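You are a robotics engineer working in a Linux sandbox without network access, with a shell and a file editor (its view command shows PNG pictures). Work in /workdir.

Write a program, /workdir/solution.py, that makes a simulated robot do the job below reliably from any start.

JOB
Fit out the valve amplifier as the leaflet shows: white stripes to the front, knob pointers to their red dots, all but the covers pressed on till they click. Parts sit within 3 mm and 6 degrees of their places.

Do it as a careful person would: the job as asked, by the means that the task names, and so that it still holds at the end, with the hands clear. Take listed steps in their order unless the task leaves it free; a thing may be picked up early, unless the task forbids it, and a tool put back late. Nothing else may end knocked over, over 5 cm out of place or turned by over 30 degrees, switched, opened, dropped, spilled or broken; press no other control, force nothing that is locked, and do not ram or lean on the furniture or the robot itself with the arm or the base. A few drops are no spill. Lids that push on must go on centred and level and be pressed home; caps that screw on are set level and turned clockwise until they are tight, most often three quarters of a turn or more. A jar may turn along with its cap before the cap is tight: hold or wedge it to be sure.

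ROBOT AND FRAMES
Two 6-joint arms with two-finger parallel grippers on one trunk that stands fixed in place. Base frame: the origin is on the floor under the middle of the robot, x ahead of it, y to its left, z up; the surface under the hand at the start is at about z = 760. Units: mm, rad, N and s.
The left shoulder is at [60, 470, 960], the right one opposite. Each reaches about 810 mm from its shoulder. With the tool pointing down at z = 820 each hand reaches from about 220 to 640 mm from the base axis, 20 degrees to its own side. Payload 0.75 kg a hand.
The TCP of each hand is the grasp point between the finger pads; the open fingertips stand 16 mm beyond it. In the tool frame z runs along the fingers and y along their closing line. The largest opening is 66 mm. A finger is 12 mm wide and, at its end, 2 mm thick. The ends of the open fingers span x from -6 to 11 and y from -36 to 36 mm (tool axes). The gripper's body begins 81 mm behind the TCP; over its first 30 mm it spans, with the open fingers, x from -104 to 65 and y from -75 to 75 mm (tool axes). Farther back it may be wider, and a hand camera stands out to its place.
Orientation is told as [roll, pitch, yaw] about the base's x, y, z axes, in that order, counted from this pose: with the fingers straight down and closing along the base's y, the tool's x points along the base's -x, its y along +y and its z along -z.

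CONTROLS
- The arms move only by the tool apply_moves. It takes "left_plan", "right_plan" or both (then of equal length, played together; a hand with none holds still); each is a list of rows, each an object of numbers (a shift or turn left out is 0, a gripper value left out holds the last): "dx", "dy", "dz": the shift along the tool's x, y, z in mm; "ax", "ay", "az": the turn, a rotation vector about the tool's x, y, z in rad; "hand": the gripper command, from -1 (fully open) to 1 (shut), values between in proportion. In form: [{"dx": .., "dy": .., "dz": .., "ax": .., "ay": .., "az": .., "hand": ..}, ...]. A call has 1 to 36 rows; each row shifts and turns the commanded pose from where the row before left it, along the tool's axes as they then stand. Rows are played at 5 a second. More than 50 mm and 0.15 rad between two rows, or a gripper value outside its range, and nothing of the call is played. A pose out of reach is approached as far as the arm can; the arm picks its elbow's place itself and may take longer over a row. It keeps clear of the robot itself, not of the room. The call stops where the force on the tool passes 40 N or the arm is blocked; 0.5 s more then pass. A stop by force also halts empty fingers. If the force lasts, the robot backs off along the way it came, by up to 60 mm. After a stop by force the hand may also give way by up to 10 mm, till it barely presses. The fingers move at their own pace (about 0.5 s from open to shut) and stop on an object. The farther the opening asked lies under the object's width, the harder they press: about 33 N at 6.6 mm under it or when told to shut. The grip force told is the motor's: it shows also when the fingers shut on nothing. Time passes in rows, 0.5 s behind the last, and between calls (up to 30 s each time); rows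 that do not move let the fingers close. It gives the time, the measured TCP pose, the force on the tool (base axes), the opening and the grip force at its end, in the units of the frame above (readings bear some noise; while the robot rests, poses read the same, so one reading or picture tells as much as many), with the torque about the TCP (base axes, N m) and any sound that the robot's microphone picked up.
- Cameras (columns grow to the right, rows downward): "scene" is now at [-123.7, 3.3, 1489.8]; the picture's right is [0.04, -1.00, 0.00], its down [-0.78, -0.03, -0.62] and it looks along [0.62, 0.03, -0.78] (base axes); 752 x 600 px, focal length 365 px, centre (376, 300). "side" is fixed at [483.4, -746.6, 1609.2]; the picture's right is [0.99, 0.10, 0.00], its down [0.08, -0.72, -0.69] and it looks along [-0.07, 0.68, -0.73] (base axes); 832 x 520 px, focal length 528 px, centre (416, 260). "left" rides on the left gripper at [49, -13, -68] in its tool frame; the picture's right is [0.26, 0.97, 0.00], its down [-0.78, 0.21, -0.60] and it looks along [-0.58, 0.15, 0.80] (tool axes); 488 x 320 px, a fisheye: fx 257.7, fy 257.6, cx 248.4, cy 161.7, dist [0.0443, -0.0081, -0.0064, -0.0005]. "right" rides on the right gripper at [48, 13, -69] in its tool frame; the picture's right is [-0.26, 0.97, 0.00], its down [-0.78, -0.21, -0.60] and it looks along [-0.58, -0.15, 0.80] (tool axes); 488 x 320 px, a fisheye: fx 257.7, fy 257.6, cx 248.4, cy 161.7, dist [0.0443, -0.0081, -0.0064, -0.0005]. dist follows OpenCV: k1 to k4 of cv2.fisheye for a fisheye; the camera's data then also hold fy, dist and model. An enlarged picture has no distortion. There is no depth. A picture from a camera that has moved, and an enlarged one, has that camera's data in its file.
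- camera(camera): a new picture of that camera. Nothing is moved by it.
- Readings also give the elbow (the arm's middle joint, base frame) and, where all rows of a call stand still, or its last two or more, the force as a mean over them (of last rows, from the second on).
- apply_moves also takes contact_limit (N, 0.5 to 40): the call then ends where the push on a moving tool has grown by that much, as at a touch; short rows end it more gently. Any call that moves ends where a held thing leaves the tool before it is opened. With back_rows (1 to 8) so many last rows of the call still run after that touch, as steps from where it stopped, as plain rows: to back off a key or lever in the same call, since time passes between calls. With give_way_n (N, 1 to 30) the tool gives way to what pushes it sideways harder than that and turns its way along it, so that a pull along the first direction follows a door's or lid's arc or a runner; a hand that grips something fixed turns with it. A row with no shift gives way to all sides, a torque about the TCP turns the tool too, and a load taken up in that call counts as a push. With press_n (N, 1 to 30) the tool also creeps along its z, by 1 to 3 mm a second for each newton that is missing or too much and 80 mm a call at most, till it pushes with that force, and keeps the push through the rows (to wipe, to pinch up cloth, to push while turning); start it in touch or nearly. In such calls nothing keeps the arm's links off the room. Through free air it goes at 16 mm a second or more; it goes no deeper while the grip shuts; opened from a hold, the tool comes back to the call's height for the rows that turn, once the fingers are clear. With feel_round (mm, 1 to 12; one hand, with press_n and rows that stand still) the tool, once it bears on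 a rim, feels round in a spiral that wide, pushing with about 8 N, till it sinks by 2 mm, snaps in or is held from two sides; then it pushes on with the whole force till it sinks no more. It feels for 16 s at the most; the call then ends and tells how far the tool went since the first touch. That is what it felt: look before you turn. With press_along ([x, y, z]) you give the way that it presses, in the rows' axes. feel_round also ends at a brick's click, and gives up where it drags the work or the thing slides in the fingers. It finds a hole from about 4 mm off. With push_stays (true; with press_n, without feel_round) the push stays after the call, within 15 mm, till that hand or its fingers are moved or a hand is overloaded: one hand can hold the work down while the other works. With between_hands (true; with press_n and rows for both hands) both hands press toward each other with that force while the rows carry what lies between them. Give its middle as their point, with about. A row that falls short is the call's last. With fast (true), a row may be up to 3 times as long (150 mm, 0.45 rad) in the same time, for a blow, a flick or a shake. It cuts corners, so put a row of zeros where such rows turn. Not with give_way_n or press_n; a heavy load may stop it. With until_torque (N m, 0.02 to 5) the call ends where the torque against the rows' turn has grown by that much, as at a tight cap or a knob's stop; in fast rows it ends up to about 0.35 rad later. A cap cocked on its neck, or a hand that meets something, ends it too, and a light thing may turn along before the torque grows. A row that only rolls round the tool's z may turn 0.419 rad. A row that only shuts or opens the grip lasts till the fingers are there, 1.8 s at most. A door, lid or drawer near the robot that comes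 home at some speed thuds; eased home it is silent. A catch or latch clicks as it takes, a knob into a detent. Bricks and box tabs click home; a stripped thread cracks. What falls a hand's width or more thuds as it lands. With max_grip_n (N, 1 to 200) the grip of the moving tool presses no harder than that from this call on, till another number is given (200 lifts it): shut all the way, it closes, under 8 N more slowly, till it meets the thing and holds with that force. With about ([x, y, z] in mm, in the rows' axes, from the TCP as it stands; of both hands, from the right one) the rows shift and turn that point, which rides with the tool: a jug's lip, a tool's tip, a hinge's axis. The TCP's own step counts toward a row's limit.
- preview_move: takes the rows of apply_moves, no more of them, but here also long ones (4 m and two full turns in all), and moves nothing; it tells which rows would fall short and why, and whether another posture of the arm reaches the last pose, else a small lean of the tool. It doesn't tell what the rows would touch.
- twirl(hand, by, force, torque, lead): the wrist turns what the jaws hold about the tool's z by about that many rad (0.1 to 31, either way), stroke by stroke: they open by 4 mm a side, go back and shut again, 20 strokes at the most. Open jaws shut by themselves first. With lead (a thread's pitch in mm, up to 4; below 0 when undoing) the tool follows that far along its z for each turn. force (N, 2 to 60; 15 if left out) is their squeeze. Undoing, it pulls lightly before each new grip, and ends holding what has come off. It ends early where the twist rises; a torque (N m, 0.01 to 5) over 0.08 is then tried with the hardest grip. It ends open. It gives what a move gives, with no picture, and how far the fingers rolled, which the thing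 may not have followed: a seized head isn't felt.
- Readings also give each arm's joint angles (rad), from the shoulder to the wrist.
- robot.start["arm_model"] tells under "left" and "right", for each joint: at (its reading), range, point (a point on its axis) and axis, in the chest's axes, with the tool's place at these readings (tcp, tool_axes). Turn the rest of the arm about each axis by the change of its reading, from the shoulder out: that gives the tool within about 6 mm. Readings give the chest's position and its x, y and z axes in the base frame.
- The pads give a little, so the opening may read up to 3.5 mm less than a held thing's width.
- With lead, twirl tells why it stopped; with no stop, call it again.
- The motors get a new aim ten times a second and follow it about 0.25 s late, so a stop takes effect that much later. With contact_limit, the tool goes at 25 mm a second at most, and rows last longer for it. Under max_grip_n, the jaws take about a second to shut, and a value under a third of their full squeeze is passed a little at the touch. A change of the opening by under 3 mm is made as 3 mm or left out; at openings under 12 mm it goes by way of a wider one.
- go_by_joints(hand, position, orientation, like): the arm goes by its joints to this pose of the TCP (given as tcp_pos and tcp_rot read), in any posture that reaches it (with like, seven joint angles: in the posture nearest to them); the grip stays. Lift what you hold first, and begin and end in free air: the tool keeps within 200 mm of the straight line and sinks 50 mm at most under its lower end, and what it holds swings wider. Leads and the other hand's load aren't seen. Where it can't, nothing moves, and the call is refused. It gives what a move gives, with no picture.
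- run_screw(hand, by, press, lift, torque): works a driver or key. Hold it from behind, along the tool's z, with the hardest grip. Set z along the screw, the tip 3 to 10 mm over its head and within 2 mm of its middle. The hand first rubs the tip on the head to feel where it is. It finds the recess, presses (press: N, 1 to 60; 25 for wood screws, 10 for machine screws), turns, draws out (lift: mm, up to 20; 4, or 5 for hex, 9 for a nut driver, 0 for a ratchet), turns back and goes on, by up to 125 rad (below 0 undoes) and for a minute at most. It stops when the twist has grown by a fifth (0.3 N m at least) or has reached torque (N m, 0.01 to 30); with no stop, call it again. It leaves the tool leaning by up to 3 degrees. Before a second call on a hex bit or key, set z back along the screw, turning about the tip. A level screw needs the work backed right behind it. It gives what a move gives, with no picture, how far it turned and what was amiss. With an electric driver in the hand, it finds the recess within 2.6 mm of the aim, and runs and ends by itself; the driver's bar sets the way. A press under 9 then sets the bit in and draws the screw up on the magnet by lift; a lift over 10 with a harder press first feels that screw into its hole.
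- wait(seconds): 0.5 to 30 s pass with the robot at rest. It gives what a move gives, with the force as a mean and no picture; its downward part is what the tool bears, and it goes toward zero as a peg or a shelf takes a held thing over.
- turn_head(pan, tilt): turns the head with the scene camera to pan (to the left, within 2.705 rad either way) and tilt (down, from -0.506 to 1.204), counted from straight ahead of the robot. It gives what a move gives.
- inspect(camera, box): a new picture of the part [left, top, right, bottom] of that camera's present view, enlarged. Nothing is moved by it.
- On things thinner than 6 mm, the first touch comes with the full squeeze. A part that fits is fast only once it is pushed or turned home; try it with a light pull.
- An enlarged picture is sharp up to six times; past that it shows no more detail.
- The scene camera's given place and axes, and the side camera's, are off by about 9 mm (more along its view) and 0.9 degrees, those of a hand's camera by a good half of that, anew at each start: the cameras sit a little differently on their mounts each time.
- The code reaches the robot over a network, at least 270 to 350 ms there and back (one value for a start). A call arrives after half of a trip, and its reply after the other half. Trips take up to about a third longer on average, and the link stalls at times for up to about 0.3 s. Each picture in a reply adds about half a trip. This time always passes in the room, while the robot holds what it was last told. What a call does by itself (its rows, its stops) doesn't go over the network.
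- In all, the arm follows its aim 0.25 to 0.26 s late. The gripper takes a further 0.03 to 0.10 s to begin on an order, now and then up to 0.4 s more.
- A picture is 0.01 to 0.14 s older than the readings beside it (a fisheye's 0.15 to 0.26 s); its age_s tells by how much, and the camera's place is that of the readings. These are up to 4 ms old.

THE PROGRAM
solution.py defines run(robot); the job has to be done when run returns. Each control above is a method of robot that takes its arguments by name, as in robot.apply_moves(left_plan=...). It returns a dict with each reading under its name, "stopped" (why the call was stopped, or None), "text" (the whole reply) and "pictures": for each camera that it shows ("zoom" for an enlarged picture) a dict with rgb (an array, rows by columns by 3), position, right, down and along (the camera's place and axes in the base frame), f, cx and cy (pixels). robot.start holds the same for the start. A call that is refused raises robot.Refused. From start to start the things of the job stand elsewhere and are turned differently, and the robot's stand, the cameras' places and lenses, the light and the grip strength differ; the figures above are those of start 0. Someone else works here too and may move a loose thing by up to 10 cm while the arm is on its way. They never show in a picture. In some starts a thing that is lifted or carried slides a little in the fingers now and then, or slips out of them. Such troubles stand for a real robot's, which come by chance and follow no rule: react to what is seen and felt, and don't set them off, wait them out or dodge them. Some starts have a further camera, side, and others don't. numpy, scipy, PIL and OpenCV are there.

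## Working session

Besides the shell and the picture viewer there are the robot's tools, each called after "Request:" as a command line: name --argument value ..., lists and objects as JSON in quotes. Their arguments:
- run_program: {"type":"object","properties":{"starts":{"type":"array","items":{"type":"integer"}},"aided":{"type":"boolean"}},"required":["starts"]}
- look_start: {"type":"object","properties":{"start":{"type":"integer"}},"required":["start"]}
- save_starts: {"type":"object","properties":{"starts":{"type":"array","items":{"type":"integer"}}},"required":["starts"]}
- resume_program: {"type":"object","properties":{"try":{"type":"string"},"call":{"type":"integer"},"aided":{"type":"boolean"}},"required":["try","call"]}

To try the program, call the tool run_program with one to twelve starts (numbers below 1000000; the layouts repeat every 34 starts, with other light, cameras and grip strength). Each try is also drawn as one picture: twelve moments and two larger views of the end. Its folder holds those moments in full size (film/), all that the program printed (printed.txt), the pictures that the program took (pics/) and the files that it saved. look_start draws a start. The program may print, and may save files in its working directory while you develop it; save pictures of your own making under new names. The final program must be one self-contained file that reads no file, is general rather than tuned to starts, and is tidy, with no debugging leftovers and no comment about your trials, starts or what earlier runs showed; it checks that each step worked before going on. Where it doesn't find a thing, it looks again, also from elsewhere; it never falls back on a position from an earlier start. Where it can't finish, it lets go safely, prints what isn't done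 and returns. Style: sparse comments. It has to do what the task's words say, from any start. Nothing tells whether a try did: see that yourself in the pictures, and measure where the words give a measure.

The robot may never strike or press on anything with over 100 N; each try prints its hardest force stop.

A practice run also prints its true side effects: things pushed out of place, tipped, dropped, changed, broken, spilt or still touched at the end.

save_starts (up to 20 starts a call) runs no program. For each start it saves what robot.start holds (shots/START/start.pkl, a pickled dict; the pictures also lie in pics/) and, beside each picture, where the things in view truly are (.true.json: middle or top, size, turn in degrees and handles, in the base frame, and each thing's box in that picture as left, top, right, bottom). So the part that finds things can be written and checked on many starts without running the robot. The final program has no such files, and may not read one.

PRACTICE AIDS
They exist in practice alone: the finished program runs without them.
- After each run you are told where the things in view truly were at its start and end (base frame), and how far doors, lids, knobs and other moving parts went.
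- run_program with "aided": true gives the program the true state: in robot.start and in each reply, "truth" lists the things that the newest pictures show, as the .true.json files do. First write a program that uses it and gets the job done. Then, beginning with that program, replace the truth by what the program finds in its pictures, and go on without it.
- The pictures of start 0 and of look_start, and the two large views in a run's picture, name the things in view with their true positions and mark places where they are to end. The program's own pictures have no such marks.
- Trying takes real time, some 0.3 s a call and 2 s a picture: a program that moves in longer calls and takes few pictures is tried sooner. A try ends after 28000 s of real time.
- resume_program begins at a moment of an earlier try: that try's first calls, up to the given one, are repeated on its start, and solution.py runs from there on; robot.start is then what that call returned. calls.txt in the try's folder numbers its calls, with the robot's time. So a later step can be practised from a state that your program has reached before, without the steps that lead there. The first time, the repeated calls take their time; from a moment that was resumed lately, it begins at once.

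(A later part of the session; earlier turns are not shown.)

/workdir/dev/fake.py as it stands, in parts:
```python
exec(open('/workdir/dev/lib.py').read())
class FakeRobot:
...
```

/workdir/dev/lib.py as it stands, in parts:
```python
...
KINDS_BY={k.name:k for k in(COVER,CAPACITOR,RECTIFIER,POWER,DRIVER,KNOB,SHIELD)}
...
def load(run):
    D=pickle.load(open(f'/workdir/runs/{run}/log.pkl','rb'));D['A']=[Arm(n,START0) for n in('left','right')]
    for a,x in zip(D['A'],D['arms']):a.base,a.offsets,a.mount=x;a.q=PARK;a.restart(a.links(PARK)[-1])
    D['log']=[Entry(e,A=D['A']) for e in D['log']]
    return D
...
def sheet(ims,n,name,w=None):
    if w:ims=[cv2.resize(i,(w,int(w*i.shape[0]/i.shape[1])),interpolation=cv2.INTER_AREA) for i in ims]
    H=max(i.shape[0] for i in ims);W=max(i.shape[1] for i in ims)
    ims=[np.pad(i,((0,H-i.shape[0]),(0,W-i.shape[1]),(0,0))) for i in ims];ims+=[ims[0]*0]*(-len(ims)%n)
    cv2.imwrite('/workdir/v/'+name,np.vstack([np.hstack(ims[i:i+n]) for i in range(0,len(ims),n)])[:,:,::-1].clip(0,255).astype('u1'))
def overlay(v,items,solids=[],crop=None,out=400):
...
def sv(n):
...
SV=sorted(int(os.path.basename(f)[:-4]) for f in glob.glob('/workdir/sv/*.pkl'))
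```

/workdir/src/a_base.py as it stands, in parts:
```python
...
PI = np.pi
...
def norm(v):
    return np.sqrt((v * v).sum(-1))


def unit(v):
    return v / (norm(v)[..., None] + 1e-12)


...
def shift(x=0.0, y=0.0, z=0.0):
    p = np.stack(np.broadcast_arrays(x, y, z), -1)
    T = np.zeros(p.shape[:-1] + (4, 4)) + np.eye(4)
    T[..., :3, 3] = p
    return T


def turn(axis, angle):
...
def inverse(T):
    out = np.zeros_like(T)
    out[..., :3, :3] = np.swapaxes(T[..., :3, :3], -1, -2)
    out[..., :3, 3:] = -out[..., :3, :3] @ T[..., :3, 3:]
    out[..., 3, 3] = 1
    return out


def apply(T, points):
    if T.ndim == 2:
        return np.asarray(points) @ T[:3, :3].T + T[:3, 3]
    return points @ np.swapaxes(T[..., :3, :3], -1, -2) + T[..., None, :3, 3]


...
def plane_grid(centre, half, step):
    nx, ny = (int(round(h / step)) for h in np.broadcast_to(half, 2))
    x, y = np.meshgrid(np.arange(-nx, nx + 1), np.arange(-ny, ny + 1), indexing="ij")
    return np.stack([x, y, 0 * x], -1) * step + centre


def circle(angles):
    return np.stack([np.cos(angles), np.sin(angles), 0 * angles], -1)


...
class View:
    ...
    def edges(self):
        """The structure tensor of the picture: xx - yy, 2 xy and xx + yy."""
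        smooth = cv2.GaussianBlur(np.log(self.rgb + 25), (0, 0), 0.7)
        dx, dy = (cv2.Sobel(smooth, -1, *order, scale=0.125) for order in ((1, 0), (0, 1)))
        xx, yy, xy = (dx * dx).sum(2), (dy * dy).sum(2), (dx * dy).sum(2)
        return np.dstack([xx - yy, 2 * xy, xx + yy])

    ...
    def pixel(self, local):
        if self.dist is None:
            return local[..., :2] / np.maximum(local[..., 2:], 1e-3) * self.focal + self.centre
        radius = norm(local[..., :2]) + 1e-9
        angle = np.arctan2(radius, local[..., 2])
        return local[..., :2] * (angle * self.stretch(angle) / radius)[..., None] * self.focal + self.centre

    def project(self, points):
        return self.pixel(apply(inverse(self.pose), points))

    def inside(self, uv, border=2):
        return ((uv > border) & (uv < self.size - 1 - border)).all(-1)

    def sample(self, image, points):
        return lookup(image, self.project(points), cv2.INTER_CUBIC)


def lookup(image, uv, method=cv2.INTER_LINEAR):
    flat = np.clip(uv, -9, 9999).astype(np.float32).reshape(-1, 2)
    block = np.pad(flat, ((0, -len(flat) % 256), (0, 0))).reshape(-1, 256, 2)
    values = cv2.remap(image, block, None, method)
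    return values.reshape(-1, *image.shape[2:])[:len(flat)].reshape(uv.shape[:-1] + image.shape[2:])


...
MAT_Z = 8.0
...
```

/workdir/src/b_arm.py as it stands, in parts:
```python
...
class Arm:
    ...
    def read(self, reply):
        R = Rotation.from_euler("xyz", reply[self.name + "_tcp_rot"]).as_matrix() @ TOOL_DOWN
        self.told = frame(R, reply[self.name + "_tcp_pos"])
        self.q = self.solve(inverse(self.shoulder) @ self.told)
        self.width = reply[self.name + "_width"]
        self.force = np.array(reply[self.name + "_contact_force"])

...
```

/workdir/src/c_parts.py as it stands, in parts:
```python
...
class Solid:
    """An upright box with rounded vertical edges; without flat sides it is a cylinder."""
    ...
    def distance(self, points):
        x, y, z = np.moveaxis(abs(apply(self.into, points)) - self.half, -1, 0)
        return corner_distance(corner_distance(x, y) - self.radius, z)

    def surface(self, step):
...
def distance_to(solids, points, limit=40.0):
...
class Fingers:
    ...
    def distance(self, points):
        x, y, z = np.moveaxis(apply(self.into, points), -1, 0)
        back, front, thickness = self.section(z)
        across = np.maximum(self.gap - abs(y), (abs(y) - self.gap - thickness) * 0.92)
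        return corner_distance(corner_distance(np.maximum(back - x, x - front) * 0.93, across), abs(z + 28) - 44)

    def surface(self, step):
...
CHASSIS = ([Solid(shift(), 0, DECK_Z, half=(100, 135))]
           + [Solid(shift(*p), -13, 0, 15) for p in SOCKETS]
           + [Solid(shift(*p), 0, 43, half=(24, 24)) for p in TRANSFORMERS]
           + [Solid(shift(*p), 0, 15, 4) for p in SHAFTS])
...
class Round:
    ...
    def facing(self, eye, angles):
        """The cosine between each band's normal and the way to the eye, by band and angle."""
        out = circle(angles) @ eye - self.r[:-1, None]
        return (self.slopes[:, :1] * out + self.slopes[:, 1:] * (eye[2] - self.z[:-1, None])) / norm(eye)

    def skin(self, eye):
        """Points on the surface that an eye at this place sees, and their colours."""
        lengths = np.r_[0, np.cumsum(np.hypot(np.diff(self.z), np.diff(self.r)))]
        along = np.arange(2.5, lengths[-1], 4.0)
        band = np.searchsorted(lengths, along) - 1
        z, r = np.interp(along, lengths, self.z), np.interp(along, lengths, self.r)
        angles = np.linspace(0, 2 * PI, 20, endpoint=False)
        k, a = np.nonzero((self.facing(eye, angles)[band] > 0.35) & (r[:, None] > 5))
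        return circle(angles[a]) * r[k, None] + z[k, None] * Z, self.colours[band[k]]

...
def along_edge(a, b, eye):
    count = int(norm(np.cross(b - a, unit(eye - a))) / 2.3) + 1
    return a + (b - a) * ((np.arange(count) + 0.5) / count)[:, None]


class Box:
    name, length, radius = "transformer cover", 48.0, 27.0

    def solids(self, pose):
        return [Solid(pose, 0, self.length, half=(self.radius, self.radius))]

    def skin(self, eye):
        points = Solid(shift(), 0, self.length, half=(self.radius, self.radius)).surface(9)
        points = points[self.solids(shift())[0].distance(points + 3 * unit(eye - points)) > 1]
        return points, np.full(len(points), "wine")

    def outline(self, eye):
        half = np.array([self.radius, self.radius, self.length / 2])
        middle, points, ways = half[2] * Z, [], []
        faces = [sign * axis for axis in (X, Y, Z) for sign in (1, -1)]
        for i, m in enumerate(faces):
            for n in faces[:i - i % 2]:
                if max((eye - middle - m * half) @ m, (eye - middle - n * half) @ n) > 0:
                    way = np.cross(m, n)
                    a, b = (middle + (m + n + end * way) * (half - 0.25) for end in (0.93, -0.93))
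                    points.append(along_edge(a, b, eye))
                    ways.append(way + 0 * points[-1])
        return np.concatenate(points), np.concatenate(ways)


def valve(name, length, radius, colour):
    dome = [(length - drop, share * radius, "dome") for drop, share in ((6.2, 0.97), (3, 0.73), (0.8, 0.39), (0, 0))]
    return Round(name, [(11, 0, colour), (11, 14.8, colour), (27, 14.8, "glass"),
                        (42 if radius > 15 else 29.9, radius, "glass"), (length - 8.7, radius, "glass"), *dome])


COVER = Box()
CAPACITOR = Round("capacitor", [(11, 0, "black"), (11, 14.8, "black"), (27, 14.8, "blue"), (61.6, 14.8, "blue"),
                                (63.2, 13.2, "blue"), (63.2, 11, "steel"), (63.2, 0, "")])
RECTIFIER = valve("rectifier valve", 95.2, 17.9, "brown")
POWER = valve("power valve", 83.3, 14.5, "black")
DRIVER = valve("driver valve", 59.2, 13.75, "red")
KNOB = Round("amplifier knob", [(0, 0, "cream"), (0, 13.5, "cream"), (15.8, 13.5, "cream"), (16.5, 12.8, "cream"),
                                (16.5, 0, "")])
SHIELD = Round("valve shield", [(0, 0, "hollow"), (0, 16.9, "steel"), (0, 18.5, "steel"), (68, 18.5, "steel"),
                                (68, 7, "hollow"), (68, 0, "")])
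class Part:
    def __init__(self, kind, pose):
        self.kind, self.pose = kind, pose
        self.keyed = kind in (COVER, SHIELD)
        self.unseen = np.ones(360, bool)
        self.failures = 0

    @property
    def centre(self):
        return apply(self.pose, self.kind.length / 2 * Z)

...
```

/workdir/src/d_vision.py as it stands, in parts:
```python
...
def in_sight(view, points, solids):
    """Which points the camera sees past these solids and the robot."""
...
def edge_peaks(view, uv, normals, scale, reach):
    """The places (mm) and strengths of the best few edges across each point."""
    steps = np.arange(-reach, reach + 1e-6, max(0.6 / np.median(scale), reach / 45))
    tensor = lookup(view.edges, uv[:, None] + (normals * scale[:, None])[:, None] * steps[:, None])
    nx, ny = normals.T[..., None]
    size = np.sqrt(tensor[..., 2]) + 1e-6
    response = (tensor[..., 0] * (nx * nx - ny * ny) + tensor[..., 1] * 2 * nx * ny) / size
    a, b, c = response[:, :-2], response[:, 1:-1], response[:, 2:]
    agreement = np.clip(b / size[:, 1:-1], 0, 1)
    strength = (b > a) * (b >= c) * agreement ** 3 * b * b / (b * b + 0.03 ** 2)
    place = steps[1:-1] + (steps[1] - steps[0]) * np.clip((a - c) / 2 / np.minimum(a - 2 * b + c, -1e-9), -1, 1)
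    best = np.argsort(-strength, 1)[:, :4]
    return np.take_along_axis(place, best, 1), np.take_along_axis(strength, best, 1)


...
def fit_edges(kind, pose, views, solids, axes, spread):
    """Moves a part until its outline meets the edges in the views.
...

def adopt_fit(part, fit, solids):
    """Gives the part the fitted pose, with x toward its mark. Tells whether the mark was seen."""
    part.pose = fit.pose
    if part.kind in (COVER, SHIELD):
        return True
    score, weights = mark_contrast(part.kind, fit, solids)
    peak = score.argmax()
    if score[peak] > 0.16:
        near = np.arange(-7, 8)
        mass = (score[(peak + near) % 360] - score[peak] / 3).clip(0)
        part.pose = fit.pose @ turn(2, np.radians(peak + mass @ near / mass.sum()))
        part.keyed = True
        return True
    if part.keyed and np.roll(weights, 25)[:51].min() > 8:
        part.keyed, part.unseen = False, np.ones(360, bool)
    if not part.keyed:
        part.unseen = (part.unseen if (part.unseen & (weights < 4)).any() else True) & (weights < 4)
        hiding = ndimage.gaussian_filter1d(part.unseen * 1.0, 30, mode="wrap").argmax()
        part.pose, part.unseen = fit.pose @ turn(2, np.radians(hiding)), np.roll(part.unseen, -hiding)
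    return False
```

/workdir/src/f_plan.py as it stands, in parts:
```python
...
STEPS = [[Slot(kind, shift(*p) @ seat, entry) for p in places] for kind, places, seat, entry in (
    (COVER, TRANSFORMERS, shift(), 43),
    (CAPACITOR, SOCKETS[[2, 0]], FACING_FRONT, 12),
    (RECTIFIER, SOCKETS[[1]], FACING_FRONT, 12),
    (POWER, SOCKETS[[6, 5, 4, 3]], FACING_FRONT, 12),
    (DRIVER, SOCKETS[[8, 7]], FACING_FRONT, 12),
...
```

View /workdir/v/a.png

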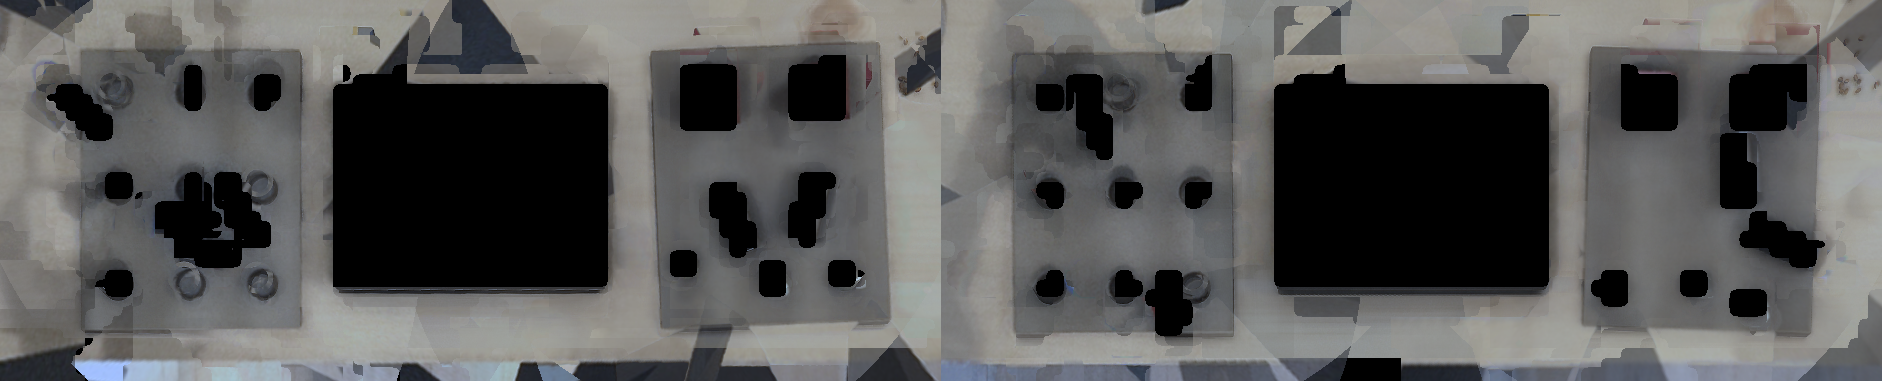

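```bash
cd /workdir && python3 - <<'E'
p='/workdir/src/c_parts.py';s=open(p).read()
a=s.index('class Box:');b=s.index('def valve(')
s=s[:a]+'''class Box:
    def __init__(self, name, half, length):
        self.name, self.half, self.length, self.radius = name, half, length, max(half)

    def solids(self, pose):
        return [Solid(pose, 0, self.length, half=self.half)]

    def skin(self, eye=None):
        solid = self.solids(shift())[0]
        points = solid.surface(9)
        if eye is not None:
            points = points[solid.distance(points + 3 * unit(eye - points)) > 1]
        return points, np.full(len(points), "red")

    def outline(self, eye):
        half = np.array([*self.half, self.length / 2])
        middle, points, ways = half[2] * Z, [], []
        faces = [sign * axis for axis in (X, Y, Z) for sign in (1, -1)]
        for i, m in enumerate(faces):
            for n in faces[:i - i % 2]:
                if max((eye - middle - m * half) @ m, (eye - middle - n * half) @ n) > 0:
                    way = np.cross(m, n)
                    a, b = (middle + (m + n + end * way) * (half - 0.25) for end in (0.93, -0.93))
                    points.append(along_edge(a, b, eye))
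                    ways.append(way + 0 * points[-1])
        return np.concatenate(points), np.concatenate(ways)


class Tray(Box):
    RINGS = np.array([[x, y, MAT_Z] for x in (-95, 0, 95) for y in (-72, 0, 72)])
    INNER, OUTER, RIM = 10.5, 16.5, 12.0

    def solids(self, pose):
        return super().solids(pose) + [Solid(pose @ shift(*p), 0, self.RIM, self.OUTER) for p in self.RINGS]

    def outline(self, eye):
        points, ways = super().outline(eye)
        out = circle(np.arange(16) * PI / 8)
        rims = [p + radius * out + self.RIM * Z for p in self.RINGS for radius in (self.INNER, self.OUTER)]
        return np.concatenate([points[::4], *rims]), np.concatenate([ways[::4]] + [np.cross(Z, out)] * len(rims))


'''+s[b:]
s=s.replace('COVER = Box()','''TRAY = Tray("tray", (140, 110), MAT_Z)
MAT = Box("mat", (140, 115), MAT_Z)
COVER = Box("transformer cover", (27, 27), 48.0)''')
s=s.replace('''    def skin(self, eye):
        """Points on the surface that an eye at this place sees, and their colours."""''','''    def skin(self, eye=None):
        """Points on the surface, or those that face an eye at this place, and their colours."""''')
s=s.replace('''        k, a = np.nonzero((self.facing(eye, angles)[band] > 0.35) & (r[:, None] > 5))
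''','''        seen = np.ones(len(angles), bool) if eye is None else self.facing(eye, angles)[band] > 0.35
        k, a = np.nonzero(seen & (r[:, None] > 5))
''')
open(p,'w').write(s)
E
cat > src/e_search.py <<'E'
# ---------------------------------------------------------------- finding the parts

# Coolness, redness and lightness against the mats and the table: mean and spread.
TONES = {"ground": ((-0.02, -0.01, 0.15), (0.06, 0.025, 0.4)),
         "red": ((-0.33, 0.48, -0.5), (0.2, 0.17, 0.35)),
         "blue": ((0.98, 0.03, -0.1), (0.22, 0.06, 0.35)),
         "brown": ((-0.24, 0.08, -0.42), (0.11, 0.035, 0.3)),
         "cream": ((0.15, -0.06, 0.55), (0.08, 0.025, 0.35)),
         "black": ((0.26, 0.02, -0.6), (0.11, 0.035, 0.25)),
         "hollow": ((0.22, 0.0, -0.4), (0.13, 0.035, 0.45)),
         "glass": ((0.22, 0.01, -0.25), (0.1, 0.035, 0.3)),
         "dome": ((0.28, 0.0, 0.03), (0.08, 0.03, 0.3)),
         "steel": ((0.26, 0.0, 0.3), (0.1, 0.03, 0.4))}
COLOURS = list(TONES)
CELL = 4.0
Sighting = namedtuple("Sighting", "score kind fit")


def covered(view, solids):
    """Which pixels show one of these solids."""
    mask = np.zeros(view.green.shape, np.uint8)
    for solid in solids:
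        points = solid.surface(max(6, solid.reach / 10))
        halves = [points[::2], points[1::2]] if isinstance(solid, Fingers) else [points]
        for local in (apply(inverse(view.pose), half) for half in halves):
            local = local[local[:, 2] > 0.2 * norm(local)]
            if len(local):
                cv2.fillConvexPoly(mask, cv2.convexHull(view.pixel(local).astype(np.int32)), 1)
    return cv2.dilate(mask, np.ones((3, 3))) > 0


@lru_cache(40)
def tones(view):
    red, green, blue = np.moveaxis(np.log(cv2.GaussianBlur(view.rgb, (0, 0), 0.8) + 8), -1, 0)
    tone = np.dstack([blue - red, red - 1.7 * green + 0.7 * blue, green])
    ground = plane_grid(4 * Z, (135, 450), 15).reshape(-1, 3)
    ground = ground[in_sight(view, ground, CHASSIS)]
    ground = ground[np.argsort(norm(ground - view.pose[:3, 3]))[:400]]
    samples = view.sample(tone, ground) if len(ground) > 20 else tone.reshape(-1, 3)
    return tone - np.float32([*np.median(samples[:, :2], 0), np.percentile(samples[:, 2], 40)])


@lru_cache(40)
def colour_evidence(view):
    """By colour and pixel: up to 1 where the pixel has that colour, down to -1 where it shows the ground."""
    likeness = [np.log(0.012 + np.exp(-0.5 * (((tones(view) - np.float32(mean)) / np.float32(spread)) ** 2).sum(2)))
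                for mean, spread in TONES.values()]
    return (np.array(likeness) - likeness[0]) / 4


def near_views(views, point):
    return [view for view in views if view.inside(view.project(point), -20) and norm(view.pose[:3, 3] - point) < 2 * view.focal[0]]


def find_mat(kind, side, views, solids):
    """A mat is darker than the table all along its edges."""
    middle = np.array([0, 290 * side, MAT_Z])
    area, views = plane_grid(middle, (240, 220), 2), near_views(views, middle)
    steps = 0
    for view in views:
        light = view.sample(np.where(covered(view, solids + view.robot), np.nan, tones(view)[..., 2]), area)
        light[~view.inside(view.project(area))] = np.nan
        steps = steps + np.nan_to_num(np.dstack(np.gradient(light))).clip(-0.1, 0.1)
    guesses = []
    for yaw in np.radians(np.arange(-30, 31)):
        grid = plane_grid(0, (180, 170), 2)
        outside = (kind.solids(turn(2, yaw) @ shift(z=-4))[0].distance(grid) / 4).clip(-1, 1)
        score = cv2.matchTemplate(steps, np.dstack(np.gradient(outside)).astype(np.float32), cv2.TM_CCORR)
        i, j = np.unravel_index(score.argmax(), score.shape)
        guesses.append((score.max(), yaw, area[i + grid.shape[0] // 2, j + grid.shape[1] // 2]))
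    _, yaw, place = max(guesses)
    pose = shift(*place[:2]) @ turn(2, yaw)
    return fit_edges(kind, pose, views, solids, pose, (2, 2, 0.3, 0.1, 0.1, 1))


def colour_volume(views, area, solids):
    """The views' mean evidence for each colour, in cells above the area."""
    cells = area[:, :, None] + np.arange(27)[:, None] * CELL * Z
    total, count = np.zeros((len(COLOURS), *cells.shape[:3]), np.float32), 0
    for view in views:
        local = apply(inverse(view.pose), cells).astype(np.float32)
        uv = view.pixel(local)
        seen = lookup(np.float32(~covered(view, solids + view.robot)), uv) * (norm(local) < 2 * view.focal[0])
        if seen.any():
            total += [lookup(image, uv) * seen for image in colour_evidence(view)]
            count = count + seen
    return np.where(distance_to(solids, cells, 1.0) < -1, -1, total / np.maximum(count + 0.5, 2.5))


def resting_poses(kind):
    if kind is COVER:
        return [turn(2, yaw) for yaw in np.arange(9) * PI / 18]
    poses = [turn(2, yaw) @ shift(-kind.length / 2, 0, kind.radius) @ turn(1, PI / 2) for yaw in np.arange(24) * PI / 12]
    return poses + [shift()] + ([] if "dome" in kind.colours else [shift(z=kind.length) @ turn(0, PI)])


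def colour_weights(colours):
    """Weights that keep a small patch of colour from being outvoted by the large ones."""
    names, index, counts = np.unique(colours, return_inverse=True, return_counts=True)
    weights = counts[index] ** -0.5
    return np.array([COLOURS.index(name) for name in names])[index], weights / weights.sum()


def likely_poses(kind, volume, area, count):
    points, colours = kind.skin()
    middle = kind.length / 2 * Z
    points = points - 3 * unit(points - middle)
    colours, weights = colour_weights(colours)
    rim = 13
    nx, ny = np.array(area.shape[:2]) - 2 * rim
    poses = [shift(z=floor) @ pose for pose in resting_poses(kind) for floor in (0, MAT_Z + 1)]
    scores = np.zeros((len(poses), nx, ny), np.float32)
    for score, pose in zip(scores, poses):
        cells = (apply(pose, points) / CELL + [rim, rim, 0]).round().astype(int)
        for colour, weight, (i, j, k) in zip(colours[::3], weights[::3], cells[::3]):
            score += np.float32(3 * weight) * volume[colour, i:i + nx, j:j + ny, k]
    found = []
    for group in np.split(np.arange(len(poses)), [48, 50]):
        best = scores[group].max(0, initial=-1)
        for i, j in np.argwhere((best == ndimage.maximum_filter(best, 7)) & (best > 0.05)):
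            found.append((best[i, j], shift(*area[i + rim, j + rim]) @ poses[group[scores[group, i, j].argmax()]]))
    return sorted(found, key=lambda each: -each[0])[:count]


def colour_match(kind, fit, solids):
    """How well the part's colours show where they should; the worst colour counts most."""
    colours, values = [], []
    for view, pose in fit.by_view.items():
        points, names = kind.skin(apply(inverse(pose), view.pose[:3, 3]))
        seen = in_sight(view, apply(pose, points), solids)
        for name in np.unique(names[seen]):
            values += list(view.sample(colour_evidence(view)[COLOURS.index(name)], apply(pose, points[seen & (names == name)])))
            colours += [name] * (len(values) - len(colours))
    means = [np.mean(values, where=np.equal(colours, name)) for name in set(colours) if colours.count(name) > len(colours) / 20]
    return (min(means) + np.mean(means)) / 2 if means else -1


def examine(kind, pose, views, solids):
    middle = apply(pose, kind.length / 2 * Z)
    spread = (2, 2, 2, 1.5, 1.5, 6) if abs(pose[2, 2]) > 0.85 else (2.5, 2.5, 2, 5, 5, 10)
    fit = fit_edges(kind, pose, near_views(views, middle), solids, shift(*middle), spread)
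    return Sighting(min(fit.share, 0.5) + 0.5 * colour_match(kind, fit, solids), kind, fit)


E
cat > /tmp/a.py <<'E'
exec(open('/workdir/dev/lib.py').read())
for n in map(int,sys.argv[1:]):
    V,P,A=sv(n);t=time.time();area=plane_grid(10*X,(240,530),CELL);vol=colour_volume(V,area,CHASSIS);print('vol',time.time()-t)
    for k in KINDS_BY.values():
        T=[p for p in P if p.kind is k];o=[]
        for sc,pose in likely_poses(k,vol,area,len(T)+4):
            s=examine(k,pose,V,CHASSIS);c=apply(s.fit.pose,k.length/2*Z);p=min(T,key=lambda p:norm(p.centre-c));ok=norm(p.centre-c)<3 and p.pose[:3,2]@s.fit.pose[:3,2]>.98
            o.append(f"{'*' if ok else '~' if norm(p.centre-c)<15 else ' '}{sc:.2f}/{s.fit.share:.2f}/{colour_match(k,s.fit,CHASSIS):.2f}".replace('0.','.'))
        print(k.name[:6],*o)
    print(time.time()-t)
E
python3 /tmp/a.py 12 9
```

```text
vol 2.376556873321533
transf *.87/.69/.77 *.75/.72/.71  .08/.10/.02
capaci *.56/.45/.75 *.52/.38/.68  .46/.28/.30  .40/.11/.27  .39/.16/.31  .31/.13/.07
rectif  .52/.13/.26  .42/.21/.22 *.42/.48/.69  .33/.08/.15  .32/.07/.03
power   .76/.12/.82 ~.69/.27/.74 *.60/.44/.80 *.56/.42/.76  .49/.24/.23  .42/.11/.27  .42/.23/.42  .36/.21/.19
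driver  .63/.11/.61 *.62/.39/.26 *.58/.40/.65  .51/.13/.30  .41/.27/.25  .39/.15/.19
amplif ~.72/.21/.36 ~.64/.19/.50 ~.58/.15/.34 ~.56/.72/.50 *.54/.67/.49 ~.50/.68/.41 *.49/.60/.47
valve   .63/.21/.59 *.62/.47/.64 *.61/.41/.72  .59/.12/.49 ~.57/.07/.34  .57/.09/.54
6.180748462677002
vol 2.2400131225585938
transf *.87/.56/.78 *.87/.57/.81
capaci *.58/.46/.11  .52/.14/.59 *.43/.59/.76 ~.38/.07/.28  .32/.21/.29  .29/.07/.17
rectif ~.42/.32/.61  .37/.19/.13  .33/.07/.13  .28/.09/.06  .26/.22/-.02
power  ~.65/.32/.64 *.60/.43/.84 ~.56/.31/.82  .50/.10/.52  .49/.09/.46  .49/.20/.28 ~.49/.35/.56  .31/.09/.28
driver *.53/.39/.65 *.52/.41/.63  .43/.27/.29  .40/.16/.45  .39/.19/.19  .39/.27/.27
amplif ~.75/.15/.62 ~.75/.17/.61 ~.73/.22/.52 ~.62/.61/.57 ~.60/.69/.59 *.59/.52/.49 *.59/.62/.51
valve  *.62/.44/.66 ~.59/.10/.38 *.59/.39/.75 ~.57/.10/.36  .55/.17/.60  .52/.17/.44
6.015002727508545
```

```bash
cd /workdir && python3 - <<'E'
p='/workdir/src/e_search.py';s=open(p).read()
s=s[:s.index('def examine(')]+'''def examine(kind, pose, views, solids):
    middle = apply(pose, kind.length / 2 * Z)
    spread = (2, 2, 3, 1.5, 1.5, 6) if abs(pose[2, 2]) > 0.85 else (2.5, 2.5, 2, 5, 5, 10)
    fit = fit_edges(kind, pose, near_views(views, middle), solids, shift(*middle), spread)
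    score = min(fit.share, 0.6) * (0.3 + colour_match(kind, fit, solids)) * min(fit.count / 150, 1)
    return Sighting(score, kind, fit)


def polish(sighting, views, solids):
    """Tries the part a little farther along its axis, and end for end."""
    kind, pose = sighting.kind, sighting.fit.pose
    poses = [pose @ shift(z=along) for along in (0, -5, 5)]
    if abs(pose[2, 2]) < 0.85:
        poses += [end_for_end(kind, each) for each in poses]
    return max((examine(kind, each, views, solids) for each in poses), key=lambda each: each.score)


def overlap(kind, pose, solids):
    return -distance_to(solids, apply(pose, kind.skin()[0]), 1.0).min()


def find_parts(views, wanted, solids, area):
    """Finds parts of the wanted kinds (a list, with repeats) besides the known solids; the surest first."""
    found, wanted = [], list(wanted)

    def known(but=None):
        return solids + [s for each in found if each is not but for s in each.kind.solids(each.fit.pose)]

    for least in (0.38, 0.32, 0.26, 0.21):
        if not wanted:
            break
        volume = colour_volume(views, area, known())
        sightings = [examine(kind, pose, views, known()) for kind in dict.fromkeys(wanted)
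                     for _, pose in likely_poses(kind, volume, area, 2 * wanted.count(kind) + 3)]
        for sighting in sorted(sightings, key=lambda each: -each.score):
            if sighting.kind in wanted and sighting.score > least / 2 and overlap(sighting.kind, sighting.fit.pose, known()) < 8:
                sighting = polish(sighting, views, known())
                if sighting.score > least and overlap(sighting.kind, sighting.fit.pose, known()) < 6:
                    found.append(sighting)
                    wanted.remove(sighting.kind)
    parts = []
    for each in found:
        best = polish(each, views, known(each))
        parts.append(Part(best.kind, best.fit.pose))
        parts[-1].score = best.score  #dbg
        adopt_fit(parts[-1], best.fit, known(each))
    return parts


'''
s=s.replace('''    return poses + [shift()] + ([] if "dome" in kind.colours else [shift(z=kind.length) @ turn(0, PI)])''','''    return poses + [shift()] + ([end_for_end(kind, shift())] if kind is CAPACITOR else [])''')
s=s.replace('''covered(view, solids + view.robot)), uv)''','''covered(view, standing + view.robot)), uv)''')
s=s.replace('''    total, count = np.zeros((len(COLOURS)''','''    standing = [solid for solid in solids if solid.half[2] > Tray.RIM / 2]
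    total, count = np.zeros((len(COLOURS)''')
open(p,'w').write(s)
p='/workdir/src/d_vision.py';s=open(p).read()
s=s.replace('''def adopt_fit(''','''def end_for_end(kind, pose):
    return pose @ shift(z=kind.length) @ turn(0, PI)


def closed_end_evidence(fit, solids):
    """Above zero if a shield's vent hole shows at its top rather than at its foot."""
    out, total = circle(np.arange(24) * PI / 12), 0
    for view, pose in fit.by_view.items():
        for sign, end in ((1, pose), (-1, end_for_end(SHIELD, pose))):
            face = end @ shift(z=SHIELD.length)
            eye = apply(inverse(face), view.pose[:3, 3])
            pixels = 7 * view.focal[0] / norm(eye) * unit(eye)[2]
            seen = in_sight(view, apply(face, 9 * out), solids)
            if pixels > 2 and seen.sum() > 16:
                light = np.log(view.sample(view.green, apply(face, out[seen, None] * np.array([[4.5], [9.5]]))).clip(0) + 20)
                total += sign * min(pixels - 2, 8) * (min(np.percentile(np.diff(light), 30), 0.25).clip(0) - 0.08)
    return total


def adopt_fit(''')
s=s.replace('''    if part.kind in (COVER, SHIELD):
        return True
    score''','''    if part.kind is SHIELD:
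        part.closed_end = min(part.closed_end, 1) + closed_end_evidence(fit, solids)
        if part.closed_end < 0:
            part.pose, part.closed_end = end_for_end(SHIELD, fit.pose), -part.closed_end
    if part.kind in (COVER, SHIELD):
        return True
    score''')
open(p,'w').write(s)
p='/workdir/src/c_parts.py';s=open(p).read()
s=s.replace("        self.failures = 0\n","        self.closed_end = 0.0\n        self.failures = 0\n");open(p,'w').write(s)
E
cat > dev/t_find.py <<'E'
exec(open('/workdir/dev/lib.py').read())
from multiprocessing import Pool
def one(n):
    cv2.setNumThreads(1);V,P,A=sv(n);t=time.time();area=plane_grid(10*X,(240,530),CELL)
    F=find_parts(V,[s.kind for st in STEPS for s in st],CHASSIS,area);S=CHASSIS+[s for p in F for s in p.solids()]
    M=[find_mat(k,side,V,S) for k,side in((TRAY,1),(MAT,-1))];o=[]
    for f in F:
        p=min([p for p in P if p.kind is f.kind],key=lambda p:norm(p.centre-f.centre));d=norm(p.centre-f.centre);c=p.pose[:3,2]@f.pose[:3,2]
        if d>2 or c<.99:o.append(f'{f.kind.name[:7]} d{d:.1f} c{c:.2f} s{f.score:.2f}')
    R=apply(M[0].pose,TRAY.RINGS);off=sorted(round(norm((R-f.pose[:3,3])[:,:2]).min(),1) for f in F if f.upright and f.centre[1]>0)
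    pickle.dump(dict(parts=[(f.kind.name,f.pose,f.keyed) for f in F],mats=[m.pose for m in M]),open(f'/workdir/sv/{n}.found','wb'))
    return f"{n}: {len(F)} {time.time()-t:.0f}s min {min(f.score for f in F):.2f} mats {M[0].share:.2f} {M[1].share:.2f} ring off {np.array(off[-3:])} ends {np.array([f.closed_end for f in F if f.kind is SHIELD])} {o}"
with Pool(2) as p:print(*p.map(one,list(map(int,sys.argv[1:])) or SV),sep='\n')
E
OMP_NUM_THREADS=1 OPENBLAS_NUM_THREADS=1 python3 dev/t_find.py
```

```text
multiprocessing.pool.RemoteTraceback: 
"""
Traceback (most recent call last):
  File "/workdir/dev/t_find.py", line 5, in one
    F=find_parts(V,[s.kind for st in STEPS for s in st],CHASSIS,area);S=CHASSIS+[s for p in F for s in p.solids()]
  File "/workdir/src/e_search.py", line 171, in find_parts
    sightings = [examine(kind, pose, views, known()) for kind in dict.fromkeys(wanted)
                 ~~~~~~~^^^^^^^^^^^^^^^^^^^^^^^^^^^^
  File "/workdir/src/e_search.py", line 142, in examine
    fit = fit_edges(kind, pose, near_views(views, middle), solids, shift(*middle), spread)
  File "/workdir/src/d_vision.py", line 64, in fit_edges
    place, strength, noise = (np.concatenate([e[k] for _, e in found]) for k in (2, 3, 4))
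    ^^^^^^^^^^^^^^^^^^^^^^
  File "/workdir/src/d_vision.py", line 64, in <genexpr>
    place, strength, noise = (np.concatenate([e[k] for _, e in found]) for k in (2, 3, 4))
                              ~~~~~~~~~~~~~~^^^^^^^^^^^^^^^^^^^^^^^^^^
ValueError: all the input array dimensions except for the concatenation axis must match exactly, but along dimension 1, the array at index 0 has size 3 and the array at index 1 has size 4
"""

The above exception was the direct cause of the following exception:

Traceback (most recent call last):
  File "/workdir/dev/t_find.py", line 13, in <module>
    with Pool(2) as p:print(*p.map(one,list(map(int,sys.argv[1:])) or SV),sep='\n')
                             ~~~~~^^^^^^^^^^^^^^^^^^^^^^^^^^^^^^^^^^^^^^^
ValueError: all the input array dimensions except for the concatenation axis must match exactly, but along dimension 1, the array at index 0 has size 3 and the array at index 1 has size 4
```

```bash
cd /workdir && sed -i 's|max(0.6 / np.median(scale), reach / 45))|np.clip(0.6 / np.median(scale), reach / 45, reach / 3))|' src/d_vision.py && export OMP_NUM_THREADS=1 OPENBLAS_NUM_THREADS=1 && python3 dev/t_find.py 2>&1 | tail -20
```

```text
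    part.closed_end = min(part.closed_end, 1) + closed_end_evidence(fit, solids)
                                                ~~~~~~~~~~~~~~~~~~~^^^^^^^^^^^^^
  File "/workdir/src/d_vision.py", line 121, in closed_end_evidence
    total += sign * min(pixels - 2, 8) * (min(np.percentile(np.diff(light), 30), 0.25).clip(0) - 0.08)
                                          ^^^^^^^^^^^^^^^^^^^^^^^^^^^^^^^^^^^^^^^^^^^^^^^^^
AttributeError: 'float' object has no attribute 'clip'
"""

The above exception was the direct cause of the following exception:

Traceback (most recent call last):
  File "/workdir/dev/t_find.py", line 13, in <module>
    with Pool(2) as p:print(*p.map(one,list(map(int,sys.argv[1:])) or SV),sep='\n')
                             ~~~~~^^^^^^^^^^^^^^^^^^^^^^^^^^^^^^^^^^^^^^^
AttributeError: 'float' object has no attribute 'clip'
```

```bash
cd /workdir && sed -i 's|(min(np.percentile(np.diff(light), 30), 0.25).clip(0) - 0.08)|(np.percentile(np.diff(light), 30).clip(0, 0.25) - 0.08)|' src/d_vision.py && export OMP_NUM_THREADS=1 OPENBLAS_NUM_THREADS=1 && python3 dev/t_find.py 2>&1 | tail -16
```

```text
0: 14 23s min 0.37 mats 0.47 0.71 ring off [0.5 0.8 1.1] ends [0.33 0.34] ['power v d14.2 c1.00 s0.37']
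1: 15 25s min 0.35 mats 0.44 0.78 ring off [0.7 1.6 1.9] ends [0.67 0.08] ['valve s d0.1 c-1.00 s0.44', 'power v d2.1 c1.00 s0.37']
2: 15 24s min 0.25 mats 0.45 0.72 ring off [0.4 0.6 0.6] ends [0.28 0.47] []
3: 16 21s min 0.35 mats 0.44 0.73 ring off [ 0.8  1.4 18.1] ends [1.78 0.36] ['valve s d0.1 c-1.00 s0.35']
4: 15 27s min 0.33 mats 0.47 0.77 ring off [ 1.3  1.5 17.3] ends [0.12 0.13] []
5: 15 24s min 0.33 mats 0.46 0.73 ring off [0.8 0.9 1. ] ends [0.35 0.12] []
6: 14 29s min 0.27 mats 0.46 0.74 ring off [0.6 0.7 0.9] ends [0.14 3.98] ['power v d4.9 c-1.00 s0.27']
7: 14 28s min 0.26 mats 0.47 0.76 ring off [ 1.1  1.7 19.8] ends [0.01 0.9 ] ['valve s d0.4 c-1.00 s0.45']
8: 15 25s min 0.35 mats 0.44 0.74 ring off [1.  1.1 1.1] ends [0.42 0.43] []
9: 15 25s min 0.30 mats 0.48 0.69 ring off [ 1.2 19.  22.5] ends [0.72 0.27] ['power v d13.9 c1.00 s0.30']
10: 16 17s min 0.34 mats 0.47 0.74 ring off [ 2.4 18.7 19.2] ends [1.96 0.17] ['power v d4.7 c-1.00 s0.34']
12: 16 25s min 0.23 mats 0.50 0.81 ring off [1.1 1.3 1.6] ends [0.28 0.39] ['power v d4.7 c-1.00 s0.33']
13: 16 15s min 0.38 mats 0.47 0.70 ring off [0.9 0.9 1. ] ends [0.53 3.63] []
23: 16 19s min 0.31 mats 0.47 0.77 ring off [ 0.6  1.8 19.1] ends [0.74 0.19] ['power v d11.4 c1.00 s0.34', 'power v d4.7 c-1.00 s0.31']
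32: 16 16s min 0.41 mats 0.48 0.73 ring off [0.4 0.6 0.8] ends [0.35 0.09] []
44: 16 20s min 0.29 mats 0.45 0.78 ring off [ 2.9 18.4 19. ] ends [2.12 0.15] ['power v d4.7 c-1.00 s0.29']
```

```bash
cd /workdir && cat > /tmp/a.py <<'E'
exec(open('/workdir/dev/lib.py').read())
ims=[]
for n in (0,1,6,7,9,10,23):
    V,P,A=sv(n);F=[Part(KINDS_BY[k],T) for k,T,_ in pickle.load(open(f'/workdir/sv/{n}.found','rb'))['parts']]
    for p in P:
        f=min([f for f in F if f.kind is p.kind],key=lambda f:norm(f.centre-p.centre),default=None);S=CHASSIS+[s for q in P if q is not p for s in q.solids()]
        if f is None or norm(f.centre-p.centre)>4:
            s=examine(p.kind,p.pose,V,S);print(n,p.kind.name,p.upright,'missed' if f is None or norm(f.centre-p.centre)>30 else 'off',np.array([s.score,s.fit.share,colour_match(p.kind,s.fit,S),s.fit.count]),end=' ')
            if f and norm(f.centre-p.centre)<30:
                s=examine(p.kind,f.pose,V,S);print(np.array([s.score,s.fit.share,colour_match(p.kind,s.fit,S)]),f.centre-p.centre,end='')
                if n in(0,6,10):ims+=[overlay(v,[(f.kind,f.pose)],S,(p.centre,130),300) for v in near_views(V,p.centre)[:6]];ims+=[ims[0]*0]*(-len(ims)%6)
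            print()
sheet(ims,6,'a.png')
E
python3 /tmp/a.py
```

```text
0 power valve True off [  0.41   0.39   0.75 492.  ] [0.37 0.39 0.65] [  0.12  -0.14 -14.23]
0 capacitor False missed [  0.19   0.46   0.12 693.  ] 
0 capacitor False missed [  0.16   0.48   0.04 687.  ] 
1 capacitor False missed [  0.15   0.42   0.05 713.  ] 
6 capacitor False missed [  0.19   0.44   0.12 651.  ] 
6 capacitor False missed [  0.19   0.44   0.13 818.  ] 
6 power valve False off [  0.2    0.32   0.33 791.  ] [0.28 0.28 0.69] [ 2.69  4.07 -0.21]
7 driver valve False missed [  0.15   0.48   0.02 586.  ] 
7 capacitor False missed [  0.14   0.45   0.01 740.  ] 
9 power valve True off [  0.45   0.41   0.8  630.  ] [0.3  0.35 0.54] [  0.34  -0.41 -13.93]
9 capacitor False missed [  0.21   0.49   0.12 693.  ] 
10 power valve False off [  0.22   0.45   0.2  742.  ] [0.32 0.35 0.61] [-1.35 -4.49 -0.21]
23 power valve True off [  0.47   0.43   0.79 608.  ] [0.34 0.39 0.59] [ -0.78  -0.07 -11.36]
23 power valve False off [  0.23   0.37   0.3  657.  ] [0.31 0.32 0.68] [-3.82 -2.72  0.26]
```

View /workdir/v/a.png

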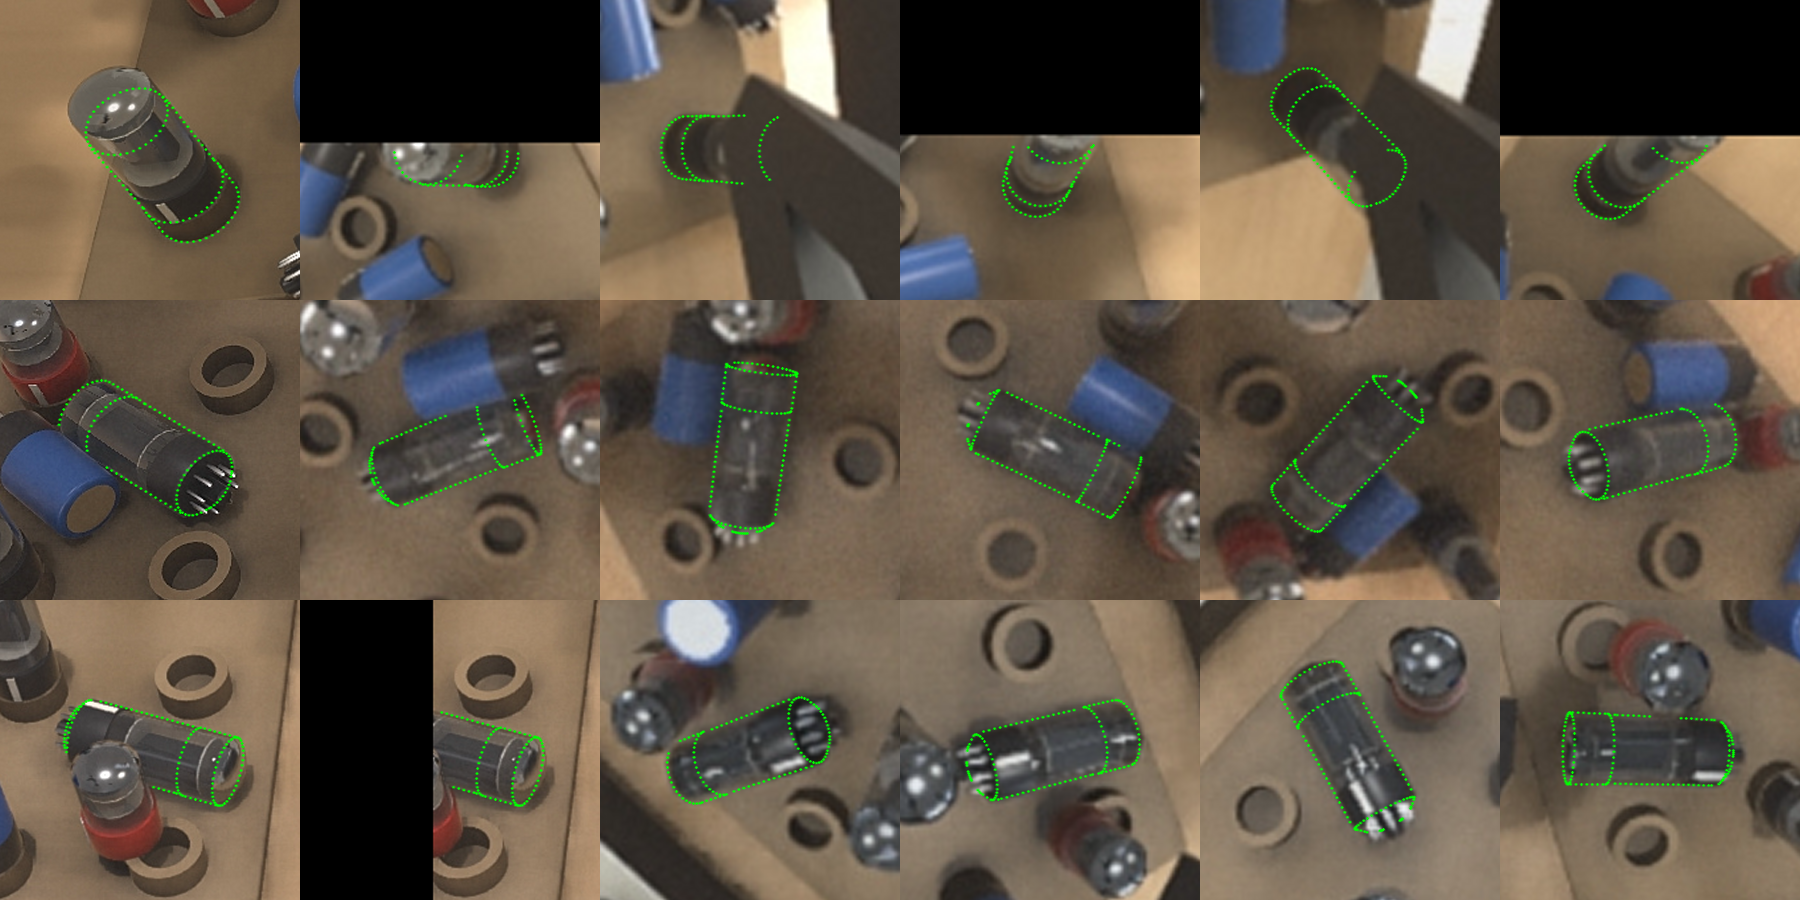

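```bash
cd /workdir && python3 - <<'E'
p='/workdir/src/c_parts.py';s=open(p).read()
s=s.replace('"dome"','"mirror"').replace('(63.2, 11, "steel")','(63.2, 11, "mirror")').replace('(68, 18.5, "steel")','(68, 18.5, "mirror")')
open(p,'w').write(s)
p='/workdir/src/e_search.py';s=open(p).read()
s=s.replace('"dome"','"mirror"')
s=s.replace('''    return (np.array(likeness) - likeness[0]) / 4
''','''    evidence = (np.array(likeness) - likeness[0]) / 4
    evidence[COLOURS.index("mirror")] = 0.6 + 0.2 * evidence[COLOURS.index("mirror")]
    return evidence
''')
a=s.index('def examine(');b=s.index('def find_parts(')
s=s[:a]+'''def pin_glint(fit, solids):
    """How speckled the pictures are where the pins should be, from 0 to 1."""
    pins = np.concatenate([8.7 * circle(np.arange(32) * PI / 16) + z * Z for z in (4, 7)])
    glints = []
    for view, pose in fit.by_view.items():
        seen = in_sight(view, apply(pose, pins), solids + [Solid(pose, 11, 60, 14.8)])
        if seen.sum() > 20:
            glints.append(np.ptp(np.percentile(view.sample(tones(view), apply(pose, pins[seen]))[:, 2], [10, 90])))
    return min(np.median(glints) / 0.5, 1) if glints else 0.5


def overlap(kind, pose, solids):
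    points = apply(pose, kind.skin()[0])
    return -min(distance_to(solids, points, 1.0).min(), points[:, 2].min())


def examine(kind, pose, views, solids):
    middle, upright = apply(pose, kind.length / 2 * Z), abs(pose[2, 2]) > 0.85
    spread = (2, 2, 3, 1.5, 1.5, 6) if upright else (2.5, 2.5, 2, 5, 5, 10)
    fit = fit_edges(kind, pose, near_views(views, middle), solids, shift(*middle), spread)
    score = min(fit.share, 0.6) * (0.3 + colour_match(kind, fit, solids)) * min(fit.count / 150, 1)
    if kind is POWER and not upright:
        score *= 0.6 + 0.5 * pin_glint(fit, solids)
    return Sighting(score * np.interp(overlap(kind, fit.pose, solids), (2.5, 9), (1, 0)), kind, fit)


def polish(kind, pose, views, solids):
    """Examines the part also a little farther along its axis, and end for end."""
    if abs(pose[2, 2]) > 0.85:
        poses = [pose @ shift(z=along) for along in (0, -6, 6, 12)]
    else:
        poses = [each @ shift(z=along) for each in (pose, end_for_end(kind, pose)) for along in (0, -5, 5)]
    return max((examine(kind, each, views, solids) for each in poses), key=lambda each: each.score)


'''+s[b:]
a=s.index('        sightings = [examine');b=s.index('        parts.append(Part(best')
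s=s[:a]+'''        guesses = [(examine(kind, pose, views, known()), score) for kind in dict.fromkeys(wanted)
                   for score, pose in likely_poses(kind, volume, area, 2 * wanted.count(kind) + 3)]
        for (score, kind, fit), colour in sorted(guesses, key=lambda guess: -guess[0].score):
            if kind in wanted and max(score, colour * fit.share) > least / 3 and overlap(kind, fit.pose, known()) < 10:
                sighting = polish(kind, fit.pose, views, known())
                if sighting.score > least:
                    found.append(sighting)
                    wanted.remove(kind)
    parts = []
    for each in found:
        best = polish(each.kind, each.fit.pose, views, known(each))
'''+s[b:]
open(p,'w').write(s)
p='/workdir/dev/t_find.py';s=open(p).read()
s=s.replace("F=find_parts(V,[s.kind for st in STEPS for s in st],CHASSIS,area)","M0=[find_mat(k,side,V,CHASSIS) for k,side in((TRAY,1),(MAT,-1))];F=find_parts(V,[s.kind for st in STEPS for s in st],CHASSIS+TRAY.solids(M0[0].pose)+MAT.solids(M0[1].pose),area)").replace("{M[1].share:.2f}","{M[1].share:.2f} {max(abs(a.pose-b.pose).max() for a,b in zip(M,M0)):.1f}")
open(p,'w').write(s)
E
export OMP_NUM_THREADS=1 OPENBLAS_NUM_THREADS=1 && python3 dev/t_find.py 2>&1 | tail -16 | sed 's/ends \[[^]]*\]//'
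```

```text
0: 16 20s min 0.38 mats 0.49 0.71 0.1 ring off [0.6 0.8 1.1]  []
1: 16 27s min 0.34 mats 0.45 0.78 0.0 ring off [0.7 1.5 1.6]  ['valve s d0.1 c-1.00 s0.41', 'power v d2.3 c1.00 s0.36', 'driver  d2.1 c1.00 s0.34']
2: 16 22s min 0.34 mats 0.45 0.72 0.0 ring off [0.5 0.6 0.7]  []
3: 16 24s min 0.36 mats 0.44 0.73 0.2 ring off [ 0.8  1.5 18.1]  ['valve s d0.2 c-1.00 s0.37']
4: 16 25s min 0.33 mats 0.48 0.77 0.1 ring off [ 1.2  1.4 17.3]  []
5: 16 24s min 0.30 mats 0.46 0.73 0.7 ring off [0.8 1.  1.1]  []
6: 16 31s min 0.26 mats 0.47 0.74 0.0 ring off [0.7 0.7 1. ]  []
7: 16 28s min 0.27 mats 0.47 0.76 0.1 ring off [ 1.2  1.8 19.8]  ['valve s d0.4 c-1.00 s0.41']
8: 16 23s min 0.34 mats 0.44 0.74 0.1 ring off [1.  1.1 1.1]  ['driver  d2.2 c1.00 s0.37']
9: 16 24s min 0.37 mats 0.48 0.69 0.3 ring off [ 1.8 19.  22.6]  []
10: 16 21s min 0.35 mats 0.46 0.74 0.1 ring off [ 2.4 18.7 19.2]  []
12: 16 24s min 0.37 mats 0.50 0.81 0.1 ring off [1.1 1.2 1.6]  []
13: 16 22s min 0.38 mats 0.47 0.70 0.1 ring off [0.7 0.9 1.1]  []
23: 16 22s min 0.36 mats 0.47 0.77 0.3 ring off [ 0.6  1.  19.1]  []
32: 16 25s min 0.37 mats 0.48 0.73 0.1 ring off [0.4 0.6 0.9]  []
44: 16 24s min 0.30 mats 0.45 0.78 0.1 ring off [ 2.9 18.4 18.9]  []
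```

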